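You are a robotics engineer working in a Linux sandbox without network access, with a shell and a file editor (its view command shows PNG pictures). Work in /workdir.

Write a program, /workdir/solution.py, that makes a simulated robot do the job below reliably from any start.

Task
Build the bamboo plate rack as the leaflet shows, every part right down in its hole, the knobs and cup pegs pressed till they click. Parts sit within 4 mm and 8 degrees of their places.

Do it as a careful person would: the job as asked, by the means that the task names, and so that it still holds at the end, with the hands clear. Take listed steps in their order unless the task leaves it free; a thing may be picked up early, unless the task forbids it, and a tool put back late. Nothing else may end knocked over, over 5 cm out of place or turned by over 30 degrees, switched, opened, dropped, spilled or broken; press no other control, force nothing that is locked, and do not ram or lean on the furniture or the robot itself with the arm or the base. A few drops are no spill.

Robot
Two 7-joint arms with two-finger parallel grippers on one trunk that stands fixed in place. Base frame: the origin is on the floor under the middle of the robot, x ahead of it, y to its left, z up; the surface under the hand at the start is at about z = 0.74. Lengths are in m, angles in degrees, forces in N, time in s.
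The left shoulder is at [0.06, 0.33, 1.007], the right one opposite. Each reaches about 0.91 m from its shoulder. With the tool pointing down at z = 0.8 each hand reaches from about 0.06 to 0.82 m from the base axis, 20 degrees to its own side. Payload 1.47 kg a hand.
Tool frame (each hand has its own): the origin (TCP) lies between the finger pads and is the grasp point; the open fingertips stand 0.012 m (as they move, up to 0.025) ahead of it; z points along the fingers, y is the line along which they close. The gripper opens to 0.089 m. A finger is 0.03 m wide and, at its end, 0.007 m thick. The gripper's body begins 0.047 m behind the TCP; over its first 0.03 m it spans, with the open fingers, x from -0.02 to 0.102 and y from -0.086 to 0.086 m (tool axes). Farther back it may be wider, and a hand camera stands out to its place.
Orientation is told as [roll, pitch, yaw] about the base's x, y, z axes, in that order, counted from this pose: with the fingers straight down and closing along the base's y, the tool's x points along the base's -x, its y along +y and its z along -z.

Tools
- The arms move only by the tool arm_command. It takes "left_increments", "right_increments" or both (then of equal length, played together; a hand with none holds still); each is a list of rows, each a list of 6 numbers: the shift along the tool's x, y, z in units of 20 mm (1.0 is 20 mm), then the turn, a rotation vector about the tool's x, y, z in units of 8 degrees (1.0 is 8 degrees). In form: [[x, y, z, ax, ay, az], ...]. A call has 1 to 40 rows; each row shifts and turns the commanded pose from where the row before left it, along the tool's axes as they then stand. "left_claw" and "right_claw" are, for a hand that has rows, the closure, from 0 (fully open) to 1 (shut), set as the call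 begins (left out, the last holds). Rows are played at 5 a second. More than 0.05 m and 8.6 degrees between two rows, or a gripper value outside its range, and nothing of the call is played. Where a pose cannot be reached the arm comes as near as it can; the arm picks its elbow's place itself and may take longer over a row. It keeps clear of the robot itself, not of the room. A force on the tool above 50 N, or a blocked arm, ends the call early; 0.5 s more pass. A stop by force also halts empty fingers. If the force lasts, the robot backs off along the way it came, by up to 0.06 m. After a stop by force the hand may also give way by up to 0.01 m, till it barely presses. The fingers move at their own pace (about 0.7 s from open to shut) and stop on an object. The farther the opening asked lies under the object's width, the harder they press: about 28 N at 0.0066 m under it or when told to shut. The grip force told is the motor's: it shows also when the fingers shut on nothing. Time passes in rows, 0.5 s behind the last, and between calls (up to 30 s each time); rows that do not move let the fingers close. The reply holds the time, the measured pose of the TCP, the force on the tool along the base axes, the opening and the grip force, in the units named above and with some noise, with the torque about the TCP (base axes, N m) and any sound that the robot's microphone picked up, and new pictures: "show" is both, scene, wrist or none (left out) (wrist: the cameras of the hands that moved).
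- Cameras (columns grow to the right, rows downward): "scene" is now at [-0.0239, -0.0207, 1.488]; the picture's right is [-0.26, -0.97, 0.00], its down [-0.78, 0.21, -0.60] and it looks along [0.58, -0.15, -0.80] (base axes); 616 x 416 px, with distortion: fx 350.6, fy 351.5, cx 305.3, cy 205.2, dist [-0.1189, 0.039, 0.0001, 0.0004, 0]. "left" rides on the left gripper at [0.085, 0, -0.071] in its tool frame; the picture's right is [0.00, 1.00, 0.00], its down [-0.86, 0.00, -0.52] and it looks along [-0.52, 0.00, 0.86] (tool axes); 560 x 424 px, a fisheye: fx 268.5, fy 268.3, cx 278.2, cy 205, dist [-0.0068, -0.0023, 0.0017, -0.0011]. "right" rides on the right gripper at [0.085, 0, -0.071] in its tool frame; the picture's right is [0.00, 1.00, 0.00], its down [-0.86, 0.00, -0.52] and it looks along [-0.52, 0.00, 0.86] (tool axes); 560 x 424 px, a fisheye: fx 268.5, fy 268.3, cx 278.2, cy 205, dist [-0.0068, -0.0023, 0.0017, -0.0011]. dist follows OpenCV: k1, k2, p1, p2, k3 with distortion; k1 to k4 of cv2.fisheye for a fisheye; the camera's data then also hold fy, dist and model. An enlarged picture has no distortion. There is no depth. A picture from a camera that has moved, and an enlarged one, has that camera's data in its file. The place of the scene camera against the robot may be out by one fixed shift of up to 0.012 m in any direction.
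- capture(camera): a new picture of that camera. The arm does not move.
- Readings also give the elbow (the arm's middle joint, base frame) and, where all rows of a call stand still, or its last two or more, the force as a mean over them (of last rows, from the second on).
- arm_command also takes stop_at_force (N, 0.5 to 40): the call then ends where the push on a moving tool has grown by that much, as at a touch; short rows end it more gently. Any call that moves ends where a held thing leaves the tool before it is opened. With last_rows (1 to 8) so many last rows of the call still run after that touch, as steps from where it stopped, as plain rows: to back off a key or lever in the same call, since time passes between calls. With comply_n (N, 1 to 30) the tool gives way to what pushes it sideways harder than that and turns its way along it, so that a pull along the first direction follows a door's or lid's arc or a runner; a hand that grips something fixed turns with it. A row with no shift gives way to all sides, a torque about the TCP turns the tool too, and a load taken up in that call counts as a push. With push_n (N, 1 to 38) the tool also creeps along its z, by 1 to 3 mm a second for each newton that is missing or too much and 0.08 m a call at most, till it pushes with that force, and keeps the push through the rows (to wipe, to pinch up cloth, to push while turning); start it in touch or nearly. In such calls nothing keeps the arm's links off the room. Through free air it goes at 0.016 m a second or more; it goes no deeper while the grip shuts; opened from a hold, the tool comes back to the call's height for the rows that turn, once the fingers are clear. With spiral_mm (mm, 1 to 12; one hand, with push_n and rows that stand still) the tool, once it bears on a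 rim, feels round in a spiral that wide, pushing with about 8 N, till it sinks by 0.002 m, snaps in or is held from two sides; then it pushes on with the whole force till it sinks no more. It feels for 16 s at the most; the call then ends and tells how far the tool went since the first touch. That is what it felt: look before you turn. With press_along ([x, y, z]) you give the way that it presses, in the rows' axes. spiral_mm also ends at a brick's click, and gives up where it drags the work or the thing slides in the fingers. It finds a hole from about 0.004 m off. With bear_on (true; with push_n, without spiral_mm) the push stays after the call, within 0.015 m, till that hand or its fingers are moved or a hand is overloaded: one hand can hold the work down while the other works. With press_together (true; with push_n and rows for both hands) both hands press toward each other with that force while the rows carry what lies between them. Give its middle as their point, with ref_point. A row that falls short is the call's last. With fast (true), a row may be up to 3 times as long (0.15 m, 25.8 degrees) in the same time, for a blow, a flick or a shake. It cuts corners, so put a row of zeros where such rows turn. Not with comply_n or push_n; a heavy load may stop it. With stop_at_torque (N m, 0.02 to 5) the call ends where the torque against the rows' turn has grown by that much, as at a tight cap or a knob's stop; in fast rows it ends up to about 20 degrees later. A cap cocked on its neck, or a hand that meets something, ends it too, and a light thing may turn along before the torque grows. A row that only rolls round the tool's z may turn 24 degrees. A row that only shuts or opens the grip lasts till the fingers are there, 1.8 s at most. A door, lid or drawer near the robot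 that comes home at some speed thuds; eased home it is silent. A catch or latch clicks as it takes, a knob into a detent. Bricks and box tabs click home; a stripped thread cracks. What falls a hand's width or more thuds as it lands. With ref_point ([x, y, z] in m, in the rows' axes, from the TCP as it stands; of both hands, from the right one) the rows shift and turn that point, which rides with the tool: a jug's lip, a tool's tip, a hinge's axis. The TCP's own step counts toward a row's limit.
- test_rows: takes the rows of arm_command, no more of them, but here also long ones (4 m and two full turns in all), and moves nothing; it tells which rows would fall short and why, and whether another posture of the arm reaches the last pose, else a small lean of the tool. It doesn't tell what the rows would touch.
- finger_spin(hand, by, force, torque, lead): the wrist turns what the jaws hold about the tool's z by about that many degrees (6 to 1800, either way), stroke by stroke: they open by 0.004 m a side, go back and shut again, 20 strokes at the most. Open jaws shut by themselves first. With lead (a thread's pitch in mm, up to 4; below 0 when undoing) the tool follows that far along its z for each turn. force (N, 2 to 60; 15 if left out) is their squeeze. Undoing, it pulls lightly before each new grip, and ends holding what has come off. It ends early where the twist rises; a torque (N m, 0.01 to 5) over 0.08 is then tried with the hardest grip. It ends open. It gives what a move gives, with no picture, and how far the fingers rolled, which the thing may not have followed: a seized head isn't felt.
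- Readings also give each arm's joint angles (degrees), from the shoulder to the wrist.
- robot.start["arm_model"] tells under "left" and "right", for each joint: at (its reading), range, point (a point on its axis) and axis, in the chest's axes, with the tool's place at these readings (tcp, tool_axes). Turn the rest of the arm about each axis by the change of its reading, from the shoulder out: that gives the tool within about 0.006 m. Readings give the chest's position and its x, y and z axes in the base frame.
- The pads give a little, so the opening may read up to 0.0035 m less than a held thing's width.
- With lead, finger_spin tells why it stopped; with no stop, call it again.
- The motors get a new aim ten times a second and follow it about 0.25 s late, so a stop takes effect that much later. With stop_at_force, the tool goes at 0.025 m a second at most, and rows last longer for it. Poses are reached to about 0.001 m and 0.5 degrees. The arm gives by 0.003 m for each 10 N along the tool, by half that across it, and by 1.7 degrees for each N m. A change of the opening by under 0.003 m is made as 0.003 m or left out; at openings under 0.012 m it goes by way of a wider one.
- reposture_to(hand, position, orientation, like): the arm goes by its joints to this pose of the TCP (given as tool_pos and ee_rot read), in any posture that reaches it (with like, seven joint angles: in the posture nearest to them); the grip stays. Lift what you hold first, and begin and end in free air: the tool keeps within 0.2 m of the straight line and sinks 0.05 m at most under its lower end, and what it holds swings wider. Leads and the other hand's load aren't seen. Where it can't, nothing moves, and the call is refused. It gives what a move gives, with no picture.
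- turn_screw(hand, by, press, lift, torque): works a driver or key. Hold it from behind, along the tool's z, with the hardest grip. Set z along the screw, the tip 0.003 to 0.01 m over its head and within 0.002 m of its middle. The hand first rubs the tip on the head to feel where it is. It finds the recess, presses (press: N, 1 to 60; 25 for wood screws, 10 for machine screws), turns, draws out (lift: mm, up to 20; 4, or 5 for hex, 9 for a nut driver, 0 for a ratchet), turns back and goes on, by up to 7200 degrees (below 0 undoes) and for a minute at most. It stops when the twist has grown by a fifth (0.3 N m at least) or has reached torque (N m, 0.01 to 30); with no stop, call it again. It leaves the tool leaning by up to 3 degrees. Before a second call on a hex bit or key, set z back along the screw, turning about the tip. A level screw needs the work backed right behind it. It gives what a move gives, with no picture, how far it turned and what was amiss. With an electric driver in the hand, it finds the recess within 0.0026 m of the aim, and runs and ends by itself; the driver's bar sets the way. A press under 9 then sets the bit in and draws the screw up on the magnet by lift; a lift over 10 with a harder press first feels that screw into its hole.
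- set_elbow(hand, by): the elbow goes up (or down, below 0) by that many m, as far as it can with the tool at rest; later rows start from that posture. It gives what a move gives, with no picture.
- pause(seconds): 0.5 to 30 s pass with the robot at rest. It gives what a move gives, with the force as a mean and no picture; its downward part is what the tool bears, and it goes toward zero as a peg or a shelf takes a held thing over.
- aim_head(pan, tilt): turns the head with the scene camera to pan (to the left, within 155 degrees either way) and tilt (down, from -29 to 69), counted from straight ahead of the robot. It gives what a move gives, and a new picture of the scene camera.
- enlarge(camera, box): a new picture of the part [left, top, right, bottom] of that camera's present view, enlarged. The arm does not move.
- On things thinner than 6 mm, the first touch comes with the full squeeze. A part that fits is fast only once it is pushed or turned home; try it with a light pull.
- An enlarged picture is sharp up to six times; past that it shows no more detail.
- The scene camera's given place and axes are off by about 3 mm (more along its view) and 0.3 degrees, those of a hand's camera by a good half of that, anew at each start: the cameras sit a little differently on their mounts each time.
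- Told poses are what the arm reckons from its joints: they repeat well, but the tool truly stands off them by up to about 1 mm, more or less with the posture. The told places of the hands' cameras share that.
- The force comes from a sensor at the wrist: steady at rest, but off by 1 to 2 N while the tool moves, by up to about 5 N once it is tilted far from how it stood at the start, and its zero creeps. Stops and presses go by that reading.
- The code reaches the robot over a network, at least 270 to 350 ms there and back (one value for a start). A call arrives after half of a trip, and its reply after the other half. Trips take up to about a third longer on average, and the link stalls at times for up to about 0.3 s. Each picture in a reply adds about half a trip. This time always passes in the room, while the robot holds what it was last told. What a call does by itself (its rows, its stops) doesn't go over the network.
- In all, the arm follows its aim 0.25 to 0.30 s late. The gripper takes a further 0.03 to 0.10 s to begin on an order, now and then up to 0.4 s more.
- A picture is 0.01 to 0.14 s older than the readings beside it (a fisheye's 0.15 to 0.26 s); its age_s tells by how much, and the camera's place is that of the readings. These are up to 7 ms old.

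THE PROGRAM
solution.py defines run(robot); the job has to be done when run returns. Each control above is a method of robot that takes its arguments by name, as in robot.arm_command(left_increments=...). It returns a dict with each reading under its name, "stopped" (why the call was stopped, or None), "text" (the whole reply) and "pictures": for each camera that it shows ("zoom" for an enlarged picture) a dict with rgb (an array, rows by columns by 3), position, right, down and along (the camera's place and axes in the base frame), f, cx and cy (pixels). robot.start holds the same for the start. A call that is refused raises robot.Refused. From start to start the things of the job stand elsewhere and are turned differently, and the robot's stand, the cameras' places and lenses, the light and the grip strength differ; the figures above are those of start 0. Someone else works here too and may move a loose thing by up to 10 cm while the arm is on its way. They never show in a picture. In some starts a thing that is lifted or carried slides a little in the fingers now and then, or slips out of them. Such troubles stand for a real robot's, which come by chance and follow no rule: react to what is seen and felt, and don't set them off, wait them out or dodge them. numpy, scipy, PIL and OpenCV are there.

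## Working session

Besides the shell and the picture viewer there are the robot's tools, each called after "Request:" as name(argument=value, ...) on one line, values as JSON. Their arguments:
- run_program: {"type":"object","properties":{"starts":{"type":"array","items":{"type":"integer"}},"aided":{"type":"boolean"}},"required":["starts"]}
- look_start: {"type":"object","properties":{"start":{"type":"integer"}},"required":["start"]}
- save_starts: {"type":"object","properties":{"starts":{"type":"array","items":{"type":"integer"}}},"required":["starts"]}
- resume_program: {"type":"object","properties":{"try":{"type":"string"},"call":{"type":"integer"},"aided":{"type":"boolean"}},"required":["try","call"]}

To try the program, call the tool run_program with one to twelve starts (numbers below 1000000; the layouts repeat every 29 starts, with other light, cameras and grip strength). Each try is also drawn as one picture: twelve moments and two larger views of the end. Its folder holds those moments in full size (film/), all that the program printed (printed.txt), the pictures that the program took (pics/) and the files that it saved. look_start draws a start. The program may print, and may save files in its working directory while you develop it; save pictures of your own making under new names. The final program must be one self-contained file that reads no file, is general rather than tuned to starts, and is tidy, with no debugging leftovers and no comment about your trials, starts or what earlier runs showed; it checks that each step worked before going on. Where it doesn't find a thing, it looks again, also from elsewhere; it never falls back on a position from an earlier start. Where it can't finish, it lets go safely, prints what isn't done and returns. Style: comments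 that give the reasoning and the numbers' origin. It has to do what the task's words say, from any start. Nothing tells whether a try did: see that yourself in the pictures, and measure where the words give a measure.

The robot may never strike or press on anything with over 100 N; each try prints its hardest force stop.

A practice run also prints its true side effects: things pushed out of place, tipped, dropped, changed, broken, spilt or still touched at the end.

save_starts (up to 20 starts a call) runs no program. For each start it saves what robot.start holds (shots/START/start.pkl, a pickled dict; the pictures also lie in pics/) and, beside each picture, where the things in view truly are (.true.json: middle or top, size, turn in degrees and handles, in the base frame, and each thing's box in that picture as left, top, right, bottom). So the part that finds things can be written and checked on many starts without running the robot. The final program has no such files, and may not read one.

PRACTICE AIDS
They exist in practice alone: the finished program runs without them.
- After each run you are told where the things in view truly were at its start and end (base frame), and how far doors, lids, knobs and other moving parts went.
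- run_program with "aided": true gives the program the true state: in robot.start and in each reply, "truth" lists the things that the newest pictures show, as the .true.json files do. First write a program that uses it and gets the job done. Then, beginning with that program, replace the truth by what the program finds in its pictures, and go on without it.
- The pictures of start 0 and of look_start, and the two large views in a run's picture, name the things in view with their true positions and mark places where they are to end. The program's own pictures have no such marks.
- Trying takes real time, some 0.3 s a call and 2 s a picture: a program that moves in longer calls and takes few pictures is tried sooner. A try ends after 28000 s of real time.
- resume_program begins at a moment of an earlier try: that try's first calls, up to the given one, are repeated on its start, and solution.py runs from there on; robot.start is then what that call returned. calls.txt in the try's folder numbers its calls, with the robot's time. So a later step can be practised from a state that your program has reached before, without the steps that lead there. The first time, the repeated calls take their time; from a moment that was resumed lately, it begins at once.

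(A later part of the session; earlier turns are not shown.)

```bash
cd /workdir; cat src/a_geometry.py src/c_hand.py
```

```text
"""Builds the bamboo plate rack: posts, cup rail, knobs, cup pegs, plate hoops and spoon pot.

The hands' cameras first find every thing roughly by its colour and shape. For each part the
program then picks the hand and the grip that clear the other things best, measures the part
in an enlarged picture and takes it. Over the seat it measures the part in the fingers and the
holes below in the same pictures, so that the camera's own errors cancel, and feels the part in.
A part counts as done when touch, a picture and, for knobs and pegs, the click all say so.
"""

import copy
from collections import namedtuple
from itertools import product

import cv2
import numpy as np
from scipy.optimize import differential_evolution, least_squares
from scipy.spatial import ConvexHull
from scipy.spatial.distance import cdist
from scipy.spatial.transform import Rotation

MM = 0.001
DEG = np.pi / 180
TABLE = 0.74                 # height of the bench, from the task's description


# ----------------------------------------------------------------------------
# Poses are 4 x 4 matrices in the base frame.
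# ----------------------------------------------------------------------------

def pose(x=0.0, y=0.0, z=0.0, yaw=0.0, pitch=0.0, roll=0.0):
    T = np.eye(4)
    T[:3, :3] = Rotation.from_euler("xyz", [roll, pitch, yaw]).as_matrix()
    T[:3, 3] = x, y, z
    return T


def twist(d):
    """The pose made of a shift d[:3] and a rotation vector d[3:]."""
    T = np.eye(4)
    T[:3, :3] = Rotation.from_rotvec(d[3:]).as_matrix()
    T[:3, 3] = d[:3]
    return T


def untwist(T):
    return np.r_[T[:3, 3], Rotation.from_matrix(T[:3, :3]).as_rotvec()]


def inv(T):
    return np.linalg.inv(T)


def apply(T, points):
    return np.asarray(points) @ T[:3, :3].T + T[:3, 3]


def moved(T, x=0.0, y=0.0, z=0.0):
    """T shifted along the base axes."""
    return pose(x, y, z) @ T


def yaw_of(T):
    return np.arctan2(T[1, 0], T[0, 0])


def lean_of(T):
    """Angle between the pose's z axis and the vertical."""
    return np.arccos(np.clip(T[2, 2], -1, 1))


def unit(v):
    return v / np.maximum(np.linalg.norm(v, axis=-1, keepdims=True), 1e-12)


def span(a, b, step):
    """Points from a to b, both included, at most `step` apart."""
    a, b = np.asarray(a, float), np.asarray(b, float)
    return np.linspace(a, b, int(np.ceil(np.linalg.norm(b - a) / step - 1e-9)) + 1)


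def ring(x, y, z, radius, count):
    a = np.arange(count) * 2 * np.pi / count
    return np.c_[x + radius * np.cos(a), y + radius * np.sin(a), np.full(count, z)]


def chain(a, b, radius):
    """Balls (x, y, z, radius) that fill a rod from a to b."""
    centres = span(a, b, max(radius, 5 * MM))
    return np.c_[centres, np.full(len(centres), radius)]


def block(low, high):
    """Small balls that fill a box with those corners, in mm."""
    steps = [span((a + 2) * MM, (b - 2) * MM, 6 * MM) for a, b in zip(low, high)]
    return np.stack(np.meshgrid(*steps, [3 * MM]), axis=-1).reshape(-1, 4)


def placed_balls(T, balls):
    return np.c_[apply(T, balls[:, :3]), balls[:, 3]]


def bottom(T, balls):
    """Height of the lowest point of the balls at pose T."""
    return (apply(T, balls[:, :3])[:, 2] - balls[:, 3]).min()


def gap_between(some, others):
    """The least gap between two sets of balls."""
    return (cdist(some[:, :3], others[:, :3]) - some[:, 3:] - others[:, 3]).min(initial=np.inf)


def extent(T, balls, margin):
    """Points that enclose the balls at pose T."""
    return np.vstack([apply(T, balls[:, :3]) + way * (balls[:, 3:] + margin) for way in np.r_[np.eye(3), -np.eye(3)]])


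# ----------------------------------------------------------------------------
# Shapes. Each gives `balls`, which stand for it in collision checks, and
# `outline(eye)`: points of the edges seen from `eye`, with their outward
# normals and their tangents. All sizes were measured in enlarged pictures.
# ----------------------------------------------------------------------------

class Turned:
    """A solid of revolution about z, from its profile [(z, radius), ...] in mm."""

    def __init__(self, profile, look):
        self.look = look
        self.z, self.r = np.array(profile, float).T * MM
        self.height = self.z[-1]
        corners = np.c_[np.r_[0, self.r, 0], np.r_[self.z[0], self.z, self.z[-1]]]
        steps = np.diff(corners, axis=0)
        slopes = np.arctan2(-steps[:, 0], steps[:, 1])     # elevation of each face's normal
        samples = []
        for i, slope in enumerate(slopes):
            samples += [(*p, slope) for p in span(corners[i], corners[i + 1], MM)]
            if i + 1 < len(slopes) and slopes[i + 1] > slope:   # a convex corner has a fan of normals
                samples += [(*corners[i + 1], s) for s in span(slope, slopes[i + 1], 0.25 * DEG)]
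        self.samples = np.array(samples)
        z = span(self.r[1], self.height - self.r[-2], 5 * MM)
        self.balls = np.c_[0 * z, 0 * z, z, np.interp(z, self.z, self.r) + 0.5 * MM]

    def outline(self, eye):
        # The surface is seen edge-on where its normal is square to the line of sight.
        r, z, slope = self.samples.T
        reach, bearing = np.hypot(eye[0], eye[1]) + 1e-9, np.arctan2(eye[1], eye[0])
        cosine = (r + np.tan(slope) * (z - eye[2])) / reach
        seen = np.abs(cosine) < 1
        a = bearing + np.r_[np.arccos(cosine[seen]), -np.arccos(cosine[seen])]
        r, z, slope = np.tile(self.samples[seen].T, 2)
        points = np.c_[r * np.cos(a), r * np.sin(a), z]
        normals = np.c_[np.cos(slope) * np.cos(a), np.cos(slope) * np.sin(a), np.sin(slope)]
        sight = unit(eye - points)
        probe = points[:, None] + sight[:, None] * np.linspace(-0.06, 0.06, 60)[:, None]
        solid = np.interp(probe[..., 2], self.z, self.r, left=-1, right=-1)
        free = (np.hypot(probe[..., 0], probe[..., 1]) > solid - 0.2 * MM).all(axis=1)
        return points[free], normals[free], np.cross(normals, sight)[free]


class Hoop:
    """A U of 8 mm rod in the x-z plane, feet at z = 0, legs 80 mm apart."""

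    look = "wood"
    radius, half, bar, bend = 4 * MM, 40 * MM, 89 * MM, 18 * MM
    height = bar + radius

    def __init__(self):
        a = span(0, 90 * DEG, 4 * DEG)
        side = np.vstack([
            span([self.half, 0, 5 * MM], [self.half, 0, self.bar - self.bend], MM)[:-1],
            np.c_[self.half - self.bend * (1 - np.cos(a)), 0 * a, self.bar - self.bend * (1 - np.sin(a))],
            span([self.half - self.bend, 0, self.bar], [0, 0, self.bar], MM)[1:-1]])
        self.axis = np.vstack([side, side[::-1] * [-1, 1, 1]])
        self.along = unit(np.gradient(self.axis, axis=0))
        self.balls = np.c_[self.axis[::5], np.full(len(self.axis[::5]), self.radius + 0.5 * MM)]
        self.foot = Turned([(0, 3), (1, 4), (12, 4)], "wood")

    def outline(self, eye):
        toward = eye - self.axis
        toward -= self.along * (toward * self.along).sum(axis=1, keepdims=True)
        sine = np.minimum(self.radius / np.linalg.norm(toward, axis=1, keepdims=True), 1)
        sideways = np.cross(self.along, unit(toward)) * np.sqrt(1 - sine ** 2)
        normals = [sine * unit(toward) + s * sideways for s in (1, -1)]
        points = [self.axis + self.radius * n for n in normals]
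        for x in (self.half, -self.half):
            p, n, _ = self.foot.outline(eye - [x, 0, 0])
            points.append(p[p[:, 2] < 5 * MM] + [x, 0, 0])
            normals.append(n[p[:, 2] < 5 * MM])
        points, normals = np.vstack(points), np.vstack(normals)
        sight = unit(eye - points)
        gap = np.linalg.norm(np.cross(self.axis[None, ::2] - points[:, None], sight[:, None]), axis=2)
        free = gap.min(axis=1) > self.radius - 0.3 * MM
        return points[free], normals[free], np.cross(normals, sight)[free]


class Holes:
    """The rims of round holes [(x, y, z, radius), ...] in level faces."""

    look = "hole"

    def __init__(self, holes):
        self.points = np.vstack([ring(*h, int(h[3] * 8000)) for h in holes])
        self.normals = np.vstack([ring(0, 0, 0, 1, int(h[3] * 8000)) for h in holes])

    def outline(self, eye):
        seen = self.points[:, 2] < eye[2]
        return self.points[seen], self.normals[seen], np.cross(self.normals[seen], [0, 0, 1])


POST = Turned([(0, 8), (1, 9), (109.7, 9), (110, 8.7), (110.01, 5), (132.5, 5), (134, 3.7)], "wood")
POST_SHOULDER = 110 * MM     # the rail rests here
PEG = Turned([(0, 4), (1, 5), (11, 5), (11.01, 7), (61, 7), (67, 8.5), (73, 7.5), (76, 0.3)], "wood")
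KNOB = Turned([(0, 11.7), (0.3, 12), (12, 12), (12.01, 11.4), (17, 10.9), (20.5, 7.5), (22, 0.3)], "knob")
POT = Turned([(0, 24), (1, 25), (84, 25), (85, 24.5)], "pot")
HOOP = Hoop()

# The frame's origin is the middle of its top face; x points to its back bar, y to the left.
FRAME_TOP = TABLE + 36 * MM
POST_SEATS = [(72 * MM, y * MM) for y in (150, -150)]
HOOP_SEATS = [(-30 * MM, (146 - 36 * k) * MM) for k in range(7)]
POT_SEAT = (-30 * MM, -128 * MM)
FRAME_BALLS = np.vstack(
    [chain([x * MM, -0.16, -14 * MM], [x * MM, 0.16, -14 * MM], 15 * MM) for x in (-72, 10, 72)]
    + [chain([-0.078, y * MM, -14 * MM], [0.078, y * MM, -14 * MM], 15 * MM) for y in (-155, -128, 155)])
# Its wood more exactly: three bars, two low cross bars and the pot's block.
FRAME_WOOD = np.vstack([block((a, -170, -22), (b, 170, 0)) for a, b in ((-82, -58), (-2, 22), (56, 88))]
                       + [block((-93, y, -36), (93, y + 24, -20)) for y in (-170, 146)]
                       + [block((-58, -162, -22), (-2, -94, 0))])


class Rail:
    """The cup rail, 330 x 26 x 16 mm, along y, with its underside at z = 0."""

    look, height = "wood", 16 * MM
    post_holes = [(0, y * MM, 16 * MM, 5.7 * MM) for y in (150, -150)]
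    peg_holes = [(0, y * MM, 16 * MM, 5.5 * MM) for y in (93, 31, -31, -93)]
    balls = np.vstack([chain([x * MM, -0.158, 8 * MM], [x * MM, 0.158, 8 * MM], 8.5 * MM) for x in (-5, 5)])

    def outline(self, eye):
        # An edge shows where one of its two faces is turned to the eye and the other isn't.
        half, middle, edges = np.array([13, 165, 8]) * MM, np.array([0, 0, 8 * MM]), []
        for k, a, b in product(range(3), (-1, 1), (-1, 1)):
            along, one, other = np.roll(np.eye(3), -k, axis=0) * [[1], [a], [b]]
            if ((eye - middle - half * one) @ one > 0) != ((eye - middle - half * other) @ other > 0):
                corner = middle + half * (one + other)
                edges += [(p, one + other, along) for p in span(corner - half * along, corner + half * along, MM)]
        return np.array(edges).transpose(1, 0, 2)


RAIL = Rail()

# The two grey stands that the parts come in; origins in the middle, on the bench.
HOOP_SPOTS = [pose(40 * MM * k, 0, 4 * MM, yaw=90 * DEG) for k in range(-3, 4)]
POST_SPOTS = [pose(60 * MM, y * MM, 6 * MM) for y in (30, -30)]
PEG_SPOTS = [pose(x * MM, y * MM, 9 * MM) for x in (-60, 0) for y in (30, -30)]
STAND_TOP = 20 * MM
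PEG_STAND_BALLS = np.vstack([chain([-0.08, y, 0.012], [0.08, y, 0.012], 0.013) for y in span(-0.04, 0.04, 0.02)])
HOOP_STAND_BALLS = np.vstack([chain([-0.13, y, 0.008], [0.13, y, 0.008], 0.013) for y in span(-0.045, 0.045, 0.02)])

# The leaflet stands on the bench, 0.41 m wide and 0.32 m high, and leans back; origin: the middle
# of its foot. Its balls begin 3 mm before it and end 10 mm beside it, as it is found less exactly.
LEAFLET_LEAN = 14 * DEG
LEAFLET_BALLS = placed_balls(pose(pitch=LEAFLET_LEAN), np.array(
    [[0.017, y, z, 0.02] for y in span(-0.195, 0.195, 0.02) for z in span(0.02, 0.31, 0.02)]))
# Its base plate is 0.11 m deep, and the wall may begin right behind that.
WALL_BALLS = np.array([[0.11 + 0.1, y, z, 0.1] for y in span(-0.7, 0.6, 0.06) for z in span(0.03, 0.63, 0.06)])


# ----------------------------------------------------------------------------
# The hands
# ----------------------------------------------------------------------------

WIDE_OPEN = 88.7 * MM
STILL = [0.0] * 6


class Trouble(Exception):
    """A step went wrong; `thing`, if given, has to be looked for again."""

    def __init__(self, text, thing=None):
        super().__init__(text)
        self.thing = thing


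def tool(x=0.0, y=0.0, z=0.0, yaw=0.0, tilt=0.0, roll=0.0):
    """A tool pose. With all angles 0 the fingers point down and the camera is on the
    robot's side of them; tilt points the fingers away from the camera."""
    return pose(x, y, z, yaw, -tilt, roll) @ np.diag([-1.0, 1, -1, 1])


def fingertip(opening):
    """How far the fingertips stand ahead of the TCP: they swing on links, from 12 mm when
    wide open to 24.5 mm when nearly shut."""
    return 24.5 * MM - 12.5 * MM * ((opening - 8 * MM) / (WIDE_OPEN - 8 * MM)) ** 2


def hand_boxes(opening):
    """The hand as boxes (low and high corner) in the tool frame, measured in side views."""
    half, tip = opening / 2 / MM, fingertip(opening) / MM
    finger = [((-16, half, tip - 14), (16, half + 8, tip)),
              ((-16, half, tip - 36), (16, half + 14, tip - 14)),
              ((-16, half + 3, -20), (16, half + 14, tip - 36)),        # set back behind the pad
              ((-14, half + 3, -42), (14, half + 32, -18)),             # knuckle
              ((-14, half + 3, -80), (14, min(half + 52, 90), -38))]    # links
    mirrored = [((a[0], -b[1], a[2]), (b[0], -a[1], b[2])) for a, b in finger]
    body = [((-24, -53, -65), (31, 53, -47)), ((-38, -53, -160), (38, 53, -65)),
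            ((72, -15, -103), (112, 15, -66)),                          # camera
            ((-58, -15, -135), (90, 15, -85)),                          # its strut, and a block behind
            ((-60, -60, -300), (60, 60, -160))]                         # wrist
    return np.array(finger + mirrored + body) * MM


def box_gaps(boxes, points):
    """Distance of each point from the nearest box."""
    outside = np.maximum(np.maximum(boxes[:, 0] - points[:, None], points[:, None] - boxes[:, 1]), 0)
    return np.sqrt((outside ** 2).sum(axis=2).min(axis=1))


def clearance(T, opening, balls, load=None):
    """The least gap, up to 30 mm, between the balls and a hand at T with the balls `load` in it."""
    local = apply(inv(T), balls[:, :3])
    near = (np.abs(local - [0.025, 0, -0.135]) < balls[:, 3:] + [0.12, 0.12, 0.195]).all(axis=1)
    gap = np.min(box_gaps(hand_boxes(opening), local[near]) - balls[near, 3], initial=30 * MM)
    if load is not None:
        bounds = np.array([[load[:, :3].min(axis=0), load[:, :3].max(axis=0)]])
        near = box_gaps(bounds, local) < balls[:, 3] + load[:, 3].max() + 30 * MM
        gap = min(gap, gap_between(np.c_[local, balls[:, 3]][near], load))
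    return gap


def lowest(T, opening):
    """Height of the lowest corner of a hand at T."""
    return T[2, 3] + (hand_boxes(opening) * T[2, :3]).min(axis=1).sum(axis=1).min()


class Arm:
    """The arm's joints, from the model that the robot gives.

    Left to itself the arm lets its elbow wander with every long turn of the hand, till a joint
    meets its stop. So long ways go by the joints, between postures with the elbow straight up.
    """

    def __init__(self, model, chest):
        self.at, self.range = np.array(model["at"]) * DEG, np.array(model["range"]) * DEG
        self.points, self.axes = np.array(model["point"]) + chest, unit(np.array(model["axis"]))
        self.crosses = np.array([np.cross(np.eye(3), axis) for axis in self.axes])
        self.tool = np.eye(4)
        self.tool[:3] = np.array([*model["tool_axes"], np.add(model["tcp"], chest)]).T
        self.shoulder = self.points[0]

    def forward(self, joints):
        """The tool's pose, and a point on each joint's axis and that axis."""
        T, points, axes = np.eye(4), [], []
        for point, axis, cross, angle in zip(self.points, self.axes, self.crosses, joints - self.at):
            points.append(apply(T, point))
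            axes.append(T[:3, :3] @ axis)
            link = np.eye(4)
            link[:3, :3] += np.sin(angle) * cross + (1 - np.cos(angle)) * cross @ cross
            link[:3, 3] = point - link[:3, :3] @ point
            T = T @ link
        return T @ self.tool, np.array(points), np.array(axes)

    def posture(self, T, near=None):
        """Joint angles for the pose T, or None. The third joint, which swings the elbow aside,
        stays at 0 or as it is in `near`."""
        if near is None:
            near = np.array([0, 0, 0, 100, 0, 80, 0]) * DEG
            offset = T[:3, 3] - 0.25 * T[:3, 2] - self.shoulder
            near[0] = np.arctan2(offset[1], offset[0]) * self.axes[0, 2]
            start, _, axes = self.forward(near)
            near[6] = yaw_of(T @ inv(start)) * axes[6, 2]
        joints, free = near.copy(), np.arange(7) != 2
        for _ in range(15):
            now, points, axes = self.forward(joints)
            error = np.r_[T[:3, 3] - now[:3, 3], untwist(T @ inv(now))[3:]]
            if np.abs(error).max() < 0.3 * MM:
                joints[6] = (joints[6] + np.pi) % (2 * np.pi) - np.pi
                return joints if self.slack(joints) > 0 and self.stretch(joints) < 0.644 else None
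            jacobian = np.c_[np.cross(axes, now[:3, 3] - points), axes].T[:, free]
            step = np.linalg.solve(jacobian.T @ jacobian + 1e-5 * np.eye(6), jacobian.T @ error)
            joints[free] += step / max(np.abs(step).max() / 0.5, 1)
        return None

    def slack(self, joints):
        """The least angle that a joint has left to its stop."""
        return np.minimum(joints - self.range[:, 0], self.range[:, 1] - joints).min()

    def stretch(self, joints):
        """From shoulder to wrist; with the arm straight it is 0.65 m."""
        return np.linalg.norm(self.forward(joints)[1][5] - self.shoulder)

    def sweep(self, start, goal):
        """Tool poses, about 15 mm apart, as the joints go evenly from one posture to another."""
        count = int(np.abs((goal - start) * [0.7, 0.7, 0.4, 0.5, 0.3, 0.3, 0.11]).sum() / (20 * MM)) + 2
        return [self.forward(joints)[0] for joints in np.linspace(start, goal, count)]


class Hand:
    """One arm with its gripper and camera.

    The robot takes steps from the pose it was last told, so that pose is tracked in `aim`.
    """

    def __init__(self, robot, side):
        self.robot, self.side, self.reply = robot, side, robot.start
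        self.sign = 1 if side == "left" else -1
        self.arm = Arm(robot.start["arm_model"][side], robot.start["chest position"])
        self.aim = self.now
        self.lens = {k: v for k, v in robot.start["pictures"][side].items() if k != "rgb"}
        self.mount = inv(self.now) @ View(robot.start["pictures"][side]).told
        self.correction = np.eye(4)       # of the camera's told pose; see Job.calibrate
        self.claw = 0.0
        self.clicked = False              # whether a click was heard since this was last cleared
        self.load = None                  # the part that is held,
        self.held = None                  # its pose in the tool frame,
        self.source = None                # the pose that it was taken from,
        self.width = None                 # and its width between the pads

    @property
    def now(self):
        roll, pitch, yaw = np.array(self.reply[self.side + "_ee_rot"]) * DEG
        return tool(*self.reply[self.side + "_tool_pos"], yaw, -pitch, roll)

    @property
    def joints(self):
        return np.array(self.reply[self.side + "_joint angles"]) * DEG

    @property
    def opening(self):
        return self.reply[self.side + "_width"]

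    def holds(self):
        """The opening may read up to 3.5 mm under a held thing's width."""
        return -4.5 * MM < self.opening - self.width < 3.5 * MM

    def note(self, reply):
        self.reply = reply
        self.clicked |= "snap" in reply["text"]
        if self.load is not None and not self.holds():
            part, self.load, self.aim = self.load, None, self.now
            part.come_loose(self.now @ self.held)
            raise Trouble(f"the {part.name} has slipped out of the fingers", part)

    def rows(self, goals, step):
        """The robot's rows (units of 20 mm and 8 degrees) straight from `aim` through the goals."""
        poses = [self.aim]
        for goal in goals:
            start = poses[-1]
            way = untwist(inv(start) @ goal)
            count = max(np.linalg.norm(way[:3]) / step, np.linalg.norm(way[3:]) / (5 * DEG), 1e-3)
            poses += [start @ twist(share * way) for share in span(0, 1, 1 / count)[1:]]
        return [(untwist(inv(a) @ b) / np.repeat([20 * MM, 8 * DEG], 3)).tolist() for a, b in zip(poses, poses[1:])]

    def play(self, rows, **options):
        options.update({self.side + "_increments": rows, self.side + "_claw": self.claw})
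        self.note(self.robot.arm_command(**options))
        if "out of reach" in self.reply["text"]:
            self.aim = self.now
            raise Trouble(f"the {self.side} arm can't reach its goal")
        return self.reply["stopped"]

    def arrive(self, goal):
        """Checks the end of a move. The arm lands within about 1 mm, but after a hard press its
        aim may be up to 6 mm off the one that is tracked here."""
        miss = untwist(inv(goal) @ self.now)
        self.aim = goal
        if self.reply["stopped"] or np.linalg.norm(miss[:3]) > 12 * MM or np.linalg.norm(miss[3:]) > 4 * DEG:
            self.aim = self.now
            raise Trouble(f"the {self.side} hand fell short of its goal ({self.reply['stopped']})")

    def move(self, *goals, step=30 * MM, settle=0):
        """Straight through free air. Two rows to settle bring the arm to rest for a picture."""
        rows = self.rows(goals, step) + [STILL] * settle
        any(self.play(rows[k:k + 40]) for k in range(0, len(rows), 40))
        self.arrive(goals[-1])

    def land(self, goal):
        """Straight to rest at goal, in free air, where the reading shows what the aim truly is."""
        self.move(goal, settle=2)
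        if np.linalg.norm((self.now - goal)[:3, 3]) > 1.5 * MM:
            self.aim = self.now
            self.move(goal, settle=2)

    def swing(self, goal, joints):
        """To goal by the joints."""
        angles = Rotation.from_matrix((goal @ inv(tool()))[:3, :3]).as_euler("xyz", degrees=True)
        try:
            self.note(self.robot.reposture_to(hand=self.side, position=goal[:3, 3].tolist(),
                                              orientation=angles.tolist(), like=(joints / DEG).tolist()))
        except self.robot.Refused:        # then the same way by rows
            self.move(*self.arm.sweep(self.joints, joints)[1:-1], goal)
        self.arrive(goal)

    def feel(self, goal, force, step=2 * MM):
        """Straight toward goal till the push has grown by `force`; tells whether it did.

        The arm stops 0.25 s late and gives 0.3 mm a newton: at 2 mm a row that adds 8 N.
        """
        start, rows = self.aim, self.rows([goal], step)
        touched = any(self.play(rows[k:k + 40], stop_at_force=force) for k in range(0, len(rows), 40))
        self.aim = goal
        if touched:                       # the aim then stays on the line, level with the tool
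            along = unit(goal[:3, 3] - start[:3, 3])
            self.aim = moved(goal, *along * ((self.now[:3, 3] - goal[:3, 3]) @ along))
        return touched

    def spiral(self, width):
        """From a touch on a rim, feels round for the hole and sinks into it."""
        self.play([STILL] * 2, push_n=9, spiral_mm=width / MM, press_along=(-self.aim[2, :3]).tolist())
        self.aim = self.now
        if not self.reply["stopped"]:     # it still pushes; a stop by force makes it ease off
            self.feel(moved(self.aim, z=-20 * MM), 2)

    def press(self, line, force, done):
        """Pushes straight down from a touch till `done()` or till the push reaches `force`.

        The arm yields by 0.7 mm a newton, and a third as much outward, which would tip a post
        over. So it presses by small steps, and each brings the tool back over the pose `line`.
        """
        inward = unit(self.arm.shoulder[:2] - line[:2, 3])
        idle = self.reply[self.side + "_force"][2]
        for _ in range(20):
            if done() or self.reply[self.side + "_force"][2] - idle > force:
                break
            drift = untwist(inv(moved(line, z=self.now[2, 3] - line[2, 3])) @ self.now)
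            goal = moved(self.aim @ twist(-0.7 * drift), *inward * 0.8 * MM, -2.5 * MM)
            if self.play(self.rows([goal], 5 * MM) + [STILL] * 2):
                self.aim = self.now
                break
            self.aim = goal
        self.move(moved(line, z=self.now[2, 3] - line[2, 3]), step=5 * MM, settle=1)

    def set_opening(self, opening):
        """Takes effect with the next move."""
        self.claw = float(np.clip(1 - opening / WIDE_OPEN, 0, 1))

    def grip(self, opening):
        self.set_opening(opening)
        self.play([STILL] * 3)

    def look(self):
        return View(self.robot.capture(camera=self.side)["pictures"][self.side], self.correction)

    def zoom(self, points):
        """An enlarged picture that takes in the points, as far as the camera sees them."""
        pixels = to_pixels(self.lens, apply(inv(self.now @ self.mount @ self.correction), points))
        size = np.array([560, 424])
        low, high = np.clip(pixels.min(axis=0), 0, size), np.clip(pixels.max(axis=0), 0, size)
        half = int(np.clip((high - low).max() / 2 + 8, 45, 150))
        u, v = np.clip((low + high) / 2, half, size - half).astype(int).tolist()
        reply = self.robot.enlarge(camera=self.side, box=[u - half, v - half, u + half, v + half])
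        return View(reply["pictures"]["zoom"], self.correction)
```

```bash
cd /workdir; sed -n 1,400p src/d_job.py
```

```text
# ----------------------------------------------------------------------------
# The parts, and how each is taken
# ----------------------------------------------------------------------------

# pose: the tool in the part's frame; width: between the pads; cost: how much it is disliked;
# play: how much wider than that the fingers come down
Grip = namedtuple("Grip", "pose width cost play", defaults=[0, 18 * MM])


def upright_grips(lowest_corner, width, tilts, yaw=0):
    """Grips from above that keep the pads' lowest corner that many mm over the part's foot."""
    tip = fingertip(width * MM)
    return [Grip(tool(z=lowest_corner * MM + tip * np.cos(t) + 16 * MM * abs(np.sin(t)), yaw=yaw * DEG, tilt=t),
                 width * MM) for t in np.array(tilts) * DEG]


def lying_grips(places, width, depths, yaw=0, tilts=(0, 20, 35, -20, -35), leans=(90,), turns=(0,), cost=0):
    """Grips from above of a part that is turned about its z and then laid over by those angles.

    The pads reach one of the `depths` below one of the `places` on the part; all in mm. The first
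    of each is the best, and a small play is for tight spots only.
    """
    grips = []
    for place, depth, lean, turn, half_turn, play in product(places, depths, leans, turns, (0, 180), (18, 5)):
        lying = pose(pitch=lean * DEG) @ pose(yaw=turn * DEG) @ pose(*np.negative(place) * MM)
        dislike = cost + (place != places[0]) + (depth != depths[0]) + (lean != leans[0])
        grips += [Grip(inv(lying) @ grip.pose, grip.width, dislike, play * MM)
                  for grip in upright_grips(-depth, width, tilts, yaw + half_turn)]
    return grips


class Kind:
    """What is known of a kind of part; sizes in mm.

    turns: the turns about its z that leave it alike.  depth: how far it goes into its seat.
    hover: height of its foot over the seat's rim for the last look.  catch: how far over its
    seat it stands once it is safely in its hole.  clicks: whether it has to be pressed home.
    outline: what is fitted in pictures.  spread: the opening with which the fingertips push on it.
    """

    def __init__(self, name, shape, grips, turns, depth, hover, catch, clicks=False, outline=None, spread=0):
        self.name, self.shape, self.outline, self.grips = name, shape, outline or shape, grips
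        self.turns, self.clicks = [pose(yaw=a * DEG) for a in turns], clicks
        self.depth, self.hover, self.catch, self.spread = depth * MM, hover * MM, catch * MM, spread * MM
        # Tool poses for a push on its top; tilted fingers push with their lowest edge.
        yaw = yaw_of(grips[0].pose @ inv(tool()))
        self.pushes = [tool(yaw=yaw, tilt=t * DEG) @ pose(x=-15 * MM * np.sign(t), z=-fingertip(self.spread) - MM)
                       for t in (0, 8, 15, 22)]


ANY_TURN, HALF_TURNS = range(0, 360, 15), (0, 180)
TILTS = (0, 8, 15, 22, 30)   # a tilt adds reach, and keeps the wrist off the leaflet
POSTS = Kind("post", POST, upright_grips(74, 18, TILTS), ANY_TURN, 18, 20, 9)
RAILS = Kind("cup rail", RAIL, upright_grips(3, 26, (0, 8, 15, -8), yaw=90), HALF_TURNS, 24, 12, 12,
             outline=Holes(RAIL.post_holes + RAIL.peg_holes))
# Knobs and pegs slide in as far as their snap, 2 mm and 5 mm over the seat.
KNOBS = Kind("knob", KNOB, upright_grips(2.5, 24, TILTS), ANY_TURN, 8, 25, 4.5, clicks=True)
PEGS = Kind("cup peg", PEG, upright_grips(20, 14, TILTS), ANY_TURN, 11, 18, 8, clicks=True)
# A hoop's round bar lies 9 mm behind the fingertips. The hand is rolled about the bar, or its
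# camera would see the hoop edge-on.
HOOPS = Kind("hoop", HOOP, [Grip(tool(z=HOOP.bar, tilt=t * DEG, roll=r * DEG) @ pose(z=-15 * MM), 8 * MM)
                            for r in (-20, -12, 12, 20) for t in (0, 10, -10)], HALF_TURNS, 16, 15, 8)
# In a tight corner the pot is pinched by its wall, 16 mm deep; the flat pads stay 11 mm apart there.
WALL_GRIPS = [Grip(tool(0, y * MM, 77 * MM, tilt=t * DEG) @ pose(z=-16 * MM), 11 * MM, 2)
              for y in (19.5, -19.5) for t in (0, 12, 22)]
POTS = Kind("pot", POT, upright_grips(55, 50, (0, 10, 20)) + WALL_GRIPS, ANY_TURN, 16, 25, 8, spread=42)


# For a part that has fallen over: its grips, and the lean at which it is set down again. From
# there a knob and the rail drop onto their bases, and the hand needn't turn so far.
RIGHTING = {
    POSTS: (lying_grips([(0, 0, z) for z in (75, 95, 45, 20)], 18, (7, 3)), 0),
    RAILS: (lying_grips([(0, y, 8) for y in (0, 60, -60)], 16, (-3, -7), 90, [0])
            + lying_grips([(0, y, 8) for y in (0, 60, -60)], 16, (-3, -7), 90, [0], (70, 110), cost=np.inf), 45),
    KNOBS: (lying_grips([(0, 0, 11)], 24, (10, 4)), 30),
    PEGS: (lying_grips([(0, 0, z) for z in (40, 55, 25)], 14, (5, 2.5)), 0),
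    HOOPS: (lying_grips([(x, 0, 89) for x in (0, 15, -15)], 8, [2], 90, [0], (90, 70, 50), [90])
            + lying_grips([(x, 0, z) for x in (40, -40) for z in (50, 20)], 8, [2], 0, (0, 20, -20), [90],
                          (90, 65, 115), np.inf), 0),
    POTS: (lying_grips([(0, 0, 45)], 50, (16, 8)), 0)}


class Thing:
    """Something on the bench. It may sit on another thing, and then moves with that.

    finder(views, region) gives its (score, pose); a score under `sure` calls for another look.
    """

    def __init__(self, name, balls, finder=None, sure=0.0):
        self.name, self.balls, self.finder, self.sure = name, balls, finder, sure
        self.parent = self.local = self.kind = None
        self.astray = False               # whether it was put in badly or has fallen

    @property
    def pose(self):
        return self.local if self.parent is None else self.parent.pose @ self.local

    @pose.setter
    def pose(self, T):
        self.local = T if self.parent is None else inv(self.parent.pose) @ T


class Part(Thing):
    def __init__(self, kind, finder=None, sure=0.0):
        super().__init__(kind.name, kind.shape.balls, finder, sure)
        self.kind = kind
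        self.sunk = 0.0                   # how deep it stands in a hole
        self.seat = None                  # the seat that it was put in
        self.misses = []                  # places of the TCP at which a grip of it failed

    @property
    def lies(self):
        return lean_of(self.pose) > 35 * DEG

    def come_loose(self, T, sunk=0.0):
        self.stand_in(None, T, sunk)
        self.seat, self.astray = None, True

    def stand_in(self, parent, local, sunk):
        self.parent, self.local, self.sunk = parent, local, sunk
        return self


def level(T, z):
    return pose(T[0, 3], T[1, 3], z, yaw_of(T))


# ----------------------------------------------------------------------------
# The bench: where things are, and how the hands get about between them
# ----------------------------------------------------------------------------

BENCH = ((0.2, 0.85), (-0.7, 0.55))       # the part of the bench that the arms reach
LOOKOUT = 1.08                            # height of the TCP for wide looks: over the leaflet
# Each hand's wide looks (x, y), for the first search and for a second from elsewhere.
LOOKOUTS = {"left": [[(0.38, 0.36), (0.42, 0.1)], [(0.46, 0.26), (0.34, 0.04)]],
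            "right": [[(0.36, -0.46), (0.42, -0.22)], [(0.46, -0.38), (0.34, -0.08)]]}


class Bench:
    def __init__(self, robot):
        self.left, self.right = self.hands = Hand(robot, "left"), Hand(robot, "right")
        # Each `sure` lies midway between the thing's score and that of anything else on the bench.
        self.frame = Thing("frame", FRAME_BALLS, find_frame, 0.55)
        self.leaflet = Thing("leaflet", np.vstack([LEAFLET_BALLS, WALL_BALLS]), self.find_leaflet, 0.3)
        self.rail = Part(RAILS, find_rail, 0.6)
        self.things = []
        self.ground = None                # lines round all that stood on the bench at first

    def find_leaflet(self, views, _):
        """It stands close behind the frame."""
        return find_leaflet(views, self.frame.pose[:2, 3:] + [[0.09, 0.3], [-0.25, 0.15]])

    def add_knob(self, views):
        def finder(views, region):
            return find_knob(views, region, [t.pose for t in self.things if t.kind is KNOBS and t is not knob])

        knob = Part(KNOBS, finder, 0.33)
        self.add(knob, views)

    def add_stand(self, name, balls, items, sure, views):
        def finder(views, region):
            return find_stand(views, region, [(p.kind.shape, p.local) for p in parts if p.parent is stand])

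        stand = Thing(name, balls, finder, sure)
        parts = [Part(kind).stand_in(stand, spot, STAND_TOP - spot[2, 3]) for kind, spot in items]
        self.add(stand, views)
        self.things += parts

    def add(self, thing, views):
        score, thing.pose = thing.finder(views, BENCH)
        if score < thing.sure:
            self.find_again(thing, near=False)
        self.things.append(thing)

    def survey(self):
        for hand in self.hands:
            hand.swing(self.rest(hand), hand.arm.posture(self.rest(hand)))
        left, right = [self.wide_views(hand, LOOKOUTS[hand.side][0]) for hand in self.hands]
        for thing in (self.frame, self.leaflet, self.rail):
            self.add(thing, left[1:] + right[1:])
        self.add_stand("hoop stand", HOOP_STAND_BALLS, [(HOOPS, s) for s in HOOP_SPOTS], 0.3, left)
        self.add_stand("peg stand", PEG_STAND_BALLS,
                       [(POSTS, s) for s in POST_SPOTS] + [(PEGS, s) for s in PEG_SPOTS], 0.4, right)
        self.add_knob(left + right)
        self.add_knob(left + right)
        self.add(Part(POTS, find_pot, 0.5), left + right)
        self.ground = ConvexHull(self.obstacles(self.leaflet)[:, :2]).equations

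    def find_again(self, thing, near=True):
        """Looks within 13 cm of the thing's place (it may be moved by 10), then over the whole
        bench from elsewhere, and last from close by at the likeliest place."""
        for closely in [True] * near + [False, True]:
            if closely:
                spot = thing.pose[:2, 3]
                hand, middle = self.lookout(spot)
                aside = 0.06 * unit(middle - hand.arm.shoulder[:2])[::-1] * [1, -1]
                views, region = self.wide_views(hand, [middle + aside, middle - aside]), spot[:, None] + [-0.13, 0.13]
            else:
                views, region = [v for h in self.hands for v in self.wide_views(h, LOOKOUTS[h.side][1])], BENCH
            score, thing.pose = thing.finder(views, region)
            if score >= thing.sure:
                return
        raise Trouble(f"the {thing.name} can't be found")

    def find_fallen(self, part):
        """Looks from three sides at where a part fell, and else at the likeliest place on the
        bench. It may lie anyhow: its colour gives some poses, and its edges decide among them."""
        kind, spot = part.kind, part.pose @ pose(z=part.kind.shape.height / 2)
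        for attempt in range(4):
            (hand, middle), views = self.lookout(spot[:2, 3]), []
            for wind in (30, 120, 210):
                self.travel(hand, self.facing(hand, *middle, 1.02, wind * DEG), WIDE_OPEN)
                views.append(hand.zoom(ring(*spot[:2, 3], FRAME_TOP, 0.2, 8)))
                views[-1].hidden = self.hider(hand, part)
            fit = self.fit_fallen(part, views, spot[:2, 3:] + [-0.15, 0.15])
            if fit.support > 0.4:
                part.come_loose(fit.pose)
                before, spot = spot, fit.pose @ pose(z=kind.shape.height / 2)
                if np.linalg.norm((spot - before)[:2, 3]) < 0.09:      # else not all three saw it well
                    return
            else:
                views = [v for h in self.hands for v in self.wide_views(h, LOOKOUTS[h.side][attempt % 2])]
                self.mark_strays(part, views)
                spot = find_stray(views, kind.shape, BENCH, 1)[0][1]
        raise Trouble(f"the fallen {part.name} can't be found")

    def mark_strays(self, part, views):
        """Marks what has the part's colour and isn't a known thing; returns those things' balls."""
        colour = part.kind.shape.look
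        known = [placed_balls(t.pose, t.balls) for t in self.things
                 if t is self.leaflet or t.kind and t.kind.shape.look == colour and t is not part]
        known = np.vstack(known + [placed_balls(self.frame.pose, FRAME_WOOD)] * (colour == "wood"))
        for view in views:
            mark_strays(view, colour, known)
        return known

    def fit_fallen(self, part, views, region):
        shape, known = part.kind.shape, self.mark_strays(part, views)

        def free(T):                      # else it is a known thing that looks like the part
            return gap_between(placed_balls(T, part.balls), known) > -6 * MM and stray_share(views, shape, T) > 0.06

        guesses = sorted((T for _, T in find_stray(views, shape, region, 12)[:30]), key=lambda T: not free(T))[:14]
        guesses += [tip_stray(views, shape, T) for T in guesses[:6]]
        reach = 12 * MM if shape is RAIL else 4 * MM
        fits = [Fit(views, shape, T, [3 * MM] * 3 + [4 * DEG] * 3, {0: reach, 1: reach, 2: 6 * MM},
                    pose(*apply(T, [0, 0, shape.height / 2]))) for T in guesses]
        best = max(fits, key=lambda fit: (free(fit.pose), fit.support + sum(map(fit.contrast, views))))
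        best.support *= free(best.pose)
        if shape is RAIL:
            best.pose = max(best.pose, best.pose @ pose(z=RAIL.height, pitch=np.pi), key=lambda T: rail_top_seen(views, T))
        if lean_of(best.pose) < 6 * DEG and abs(best.pose[2, 3] - TABLE) < 5 * MM:
            best.pose = level(best.pose, TABLE)
        elif isinstance(shape, Turned):   # turn its x downward
            best.pose = best.pose @ pose(yaw=np.arctan2(-best.pose[2, 1], -best.pose[2, 0]))
        return best

    def lookout(self, spot):
        """The nearer hand, and a place for it near the spot, well within reach and before the leaflet."""
        hand = min(self.hands, key=lambda h: np.linalg.norm(spot - h.arm.shoulder[:2]))
        away = spot - hand.arm.shoulder[:2]
        middle = hand.arm.shoulder[:2] + unit(away) * np.clip(np.linalg.norm(away) - 0.04, 0.3, 0.52)
        limit = self.leaflet.pose[0, 3] - 0.08 if self.leaflet in self.things else 0.43
        return hand, np.minimum(middle, [limit, 1])

    def wide_views(self, hand, spots):
        views = []
        for x, y in spots:
            self.travel(hand, self.facing(hand, x, y, LOOKOUT), None if hand.load else WIDE_OPEN)
            views.append(hand.look())
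        return views

    def calibrate(self, hand):
        """A camera sits up to 3 mm off its told place, and the holes have 0.5 mm of play. So the
        frame's holes are seen from three sides, and one pose of the frame and one correction
        of the camera are fitted to all three pictures."""
        holes, matches = Holes(frame_holes()), []
        away = self.frame.pose[:2, 3] - hand.arm.shoulder[:2]
        spot = hand.arm.shoulder[:2] + unit(away) * min(np.linalg.norm(away) - 0.04, 0.6)
        for wind, z in ((30, 0.97), (120, 0.97), (210, 1.0)):
            self.travel(hand, self.facing(hand, *spot, z, wind * DEG), WIDE_OPEN)
            view = hand.zoom(apply(self.frame.pose, holes.points))
            view.hidden = self.hider(hand, self.frame)
            fit = Fit([view], holes, self.frame.pose, (5 * MM, 5 * MM, 3 * MM, 0.5 * DEG, 0.5 * DEG, 3 * DEG),
                      {0: 12 * MM, 1: 12 * MM, 5: 3 * DEG})
            found = level(fit.pose, FRAME_TOP)
            if fit.support < 0.6 or (matches and np.linalg.norm((found - self.frame.pose)[:2, 3]) > 8 * MM):
                raise Trouble("the frame isn't where it was", self.frame)
            matches += fit.matches
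            self.frame.pose = found

        def errors(x):
            frame, residuals = self.frame.pose @ pose(x[0], x[1], 0, x[2]), []
            for (view, points, pixels, across), slip in zip(matches, x[9:].reshape(-1, 6)):
                seen = view.project(apply(frame, points), view.told @ twist(x[3:9]) @ twist(slip))
                residuals.append(((seen - pixels) * across).sum(axis=1) / 0.6)
            # The mount errs by about 2 mm and 0.2 degrees, the arm by 0.3 mm from pose to pose.
            prior = [2 * MM] * 3 + [0.2 * DEG] * 3 + ([0.3 * MM] * 3 + [0.04 * DEG] * 3) * len(matches)
            return np.concatenate(residuals + [x[3:] / prior])

        x = least_squares(errors, np.zeros(9 + 6 * len(matches)), x_scale=MM).x
        hand.correction = twist(x[3:9])
        self.frame.pose = self.frame.pose @ pose(x[0], x[1], 0, x[2])

    def obstacles(self, *skip):
        skip += tuple(hand.load for hand in self.hands)
        return np.vstack([np.zeros((0, 4))] + [placed_balls(t.pose, t.balls) for t in self.things if t not in skip])

    def hider(self, hand, *skip, floor=0.0):
        """What the hand's camera can't see: behind the fingers, behind other things, under `floor`."""
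        balls, to_tool = self.obstacles(*skip), inv(hand.now)
        if hand.load is not None and hand.load not in skip:
            balls = np.vstack([balls, placed_balls(hand.now @ hand.held, hand.load.balls)])
        boxes = hand_boxes(hand.opening - 2 * MM)[:11]    # narrower: an outline along the pads tells nothing

        def hidden(eye, points):
            ends = np.vstack([points, eye])
            near = balls[box_gaps(np.array([[ends.min(axis=0), ends.max(axis=0)]]), balls[:, :3]) < balls[:, 3]]
            rays, centres = unit(points - eye), near[:, :3] - eye
            ahead = np.minimum(rays @ centres.T, np.linalg.norm(points - eye, axis=1)[:, None])
            behind_ball = ((centres ** 2).sum(axis=1) + ahead * (ahead - 2 * rays @ centres.T) < near[:, 3] ** 2)
            start = apply(to_tool, eye)
            share = (boxes - start) / (apply(to_tool, points) - start + 1e-9)[:, None, None]
            enter, leave = share.min(axis=2).max(axis=2), share.max(axis=2).min(axis=2)
            return behind_ball.any(axis=1) | ((enter < leave) & (enter < 1)).any(axis=1) | (points[:, 2] < floor)

        return hidden

    def facing(self, hand, x, y, z, wind=30 * DEG):
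        """Fingers down, the camera toward the shoulder but `wind` short of the last joint's stop."""
        return tool(x, y, z, np.arctan2(y - hand.arm.shoulder[1], x - hand.arm.shoulder[0]) + hand.sign * wind)

    def rest(self, hand):
        return self.facing(hand, 0.36, 0.44 * hand.sign, LOOKOUT)

    def route(self, hand, goal, opening):
        """The lowest clear way up, across and down, drawn back from the leaflet if need be, as a
        list of (pose, joints) from the top of the way up to the top of the way down; or None."""
        balls, arm = self.obstacles(), hand.arm
        load = None if hand.load is None else placed_balls(hand.held, hand.load.balls[::2])
        # The arm model is good to 6 mm in the middle of a swing and exact at its ends.
        best_gap, best = 0.5 * MM, None
        for height in span(min(hand.aim[2, 3], goal[2, 3]), 1.16, 20 * MM):
            a, b = [moved(T, z=max(height - T[2, 3], 0)) for T in (hand.aim, goal)]
            first, last = arm.posture(a, hand.joints), arm.posture(b)
            if first is None or last is None:
                continue
            end_gap = min(clearance(T, opening, balls, load) for T in (a, b))
            for back in (0, 0.06, 0.12):
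                if end_gap <= best_gap:
                    break
                stops = [(a, first), (b, last)]
                if back:
                    via = moved(arm.forward((first + last) / 2)[0], x=-back)
                    stops.insert(1, (via, arm.posture(via)))
                    if stops[1][1] is None:
                        continue
                way = [T for (_, p), (_, q) in zip(stops, stops[1:]) for T in arm.sweep(p, q)]
                gap = min(clearance(T, opening, balls, load) - min(k, len(way) - 1 - k, 4) * (1.5 * MM + back / 200)
                          for k, T in enumerate(way))
                if load is not None:      # a turning load may also swing down to the bench
                    gap = min(gap, min(bottom(T, load) for T in way) - TABLE)
                if gap > best_gap:
                    best_gap, best = gap, stops
                if gap >= 15 * MM:
                    return stops
        return best

    def travel(self, hand, goal, opening=None):
        """To a pose in free air, with the other hand at rest; empty fingers are set to `opening`
        on the way down."""
        other = self.left if hand is self.right else self.right
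        if np.linalg.norm((other.aim - self.rest(other))[:3, 3]) > 0.02:
            self.go(other, self.rest(other))
        self.go(hand, goal, opening)

    def go(self, hand, goal, opening=None):
        turn = np.linalg.norm(untwist(goal @ inv(hand.aim))[3:])
        if np.linalg.norm((goal - hand.aim)[:2, 3]) > 15 * MM or turn > 10 * DEG:
            stops = self.route(hand, goal, max(hand.opening, opening or 0))
            if stops is None:
                raise Trouble(f"the {hand.side} hand has no clear way")
            if stops[0][0][2, 3] > hand.aim[2, 3] + MM:
                hand.move(stops[0][0])
            for stop in stops[1:]:
                hand.swing(*stop)
        if opening is not None:
            hand.set_opening(opening)
        hand.land(goal)


def strain(hand, T, rise, opening, balls):
    """How awkward it is for the hand to come down by `rise` to T; inf if it can't.

    It counts gaps under 15 mm, an arm near its full stretch, joints within 25 degrees of their
    stops, the tool's lean, and a little for winding up the wrist.
    """
    if lowest(T, opening) < TABLE + 1.5 * MM:
```

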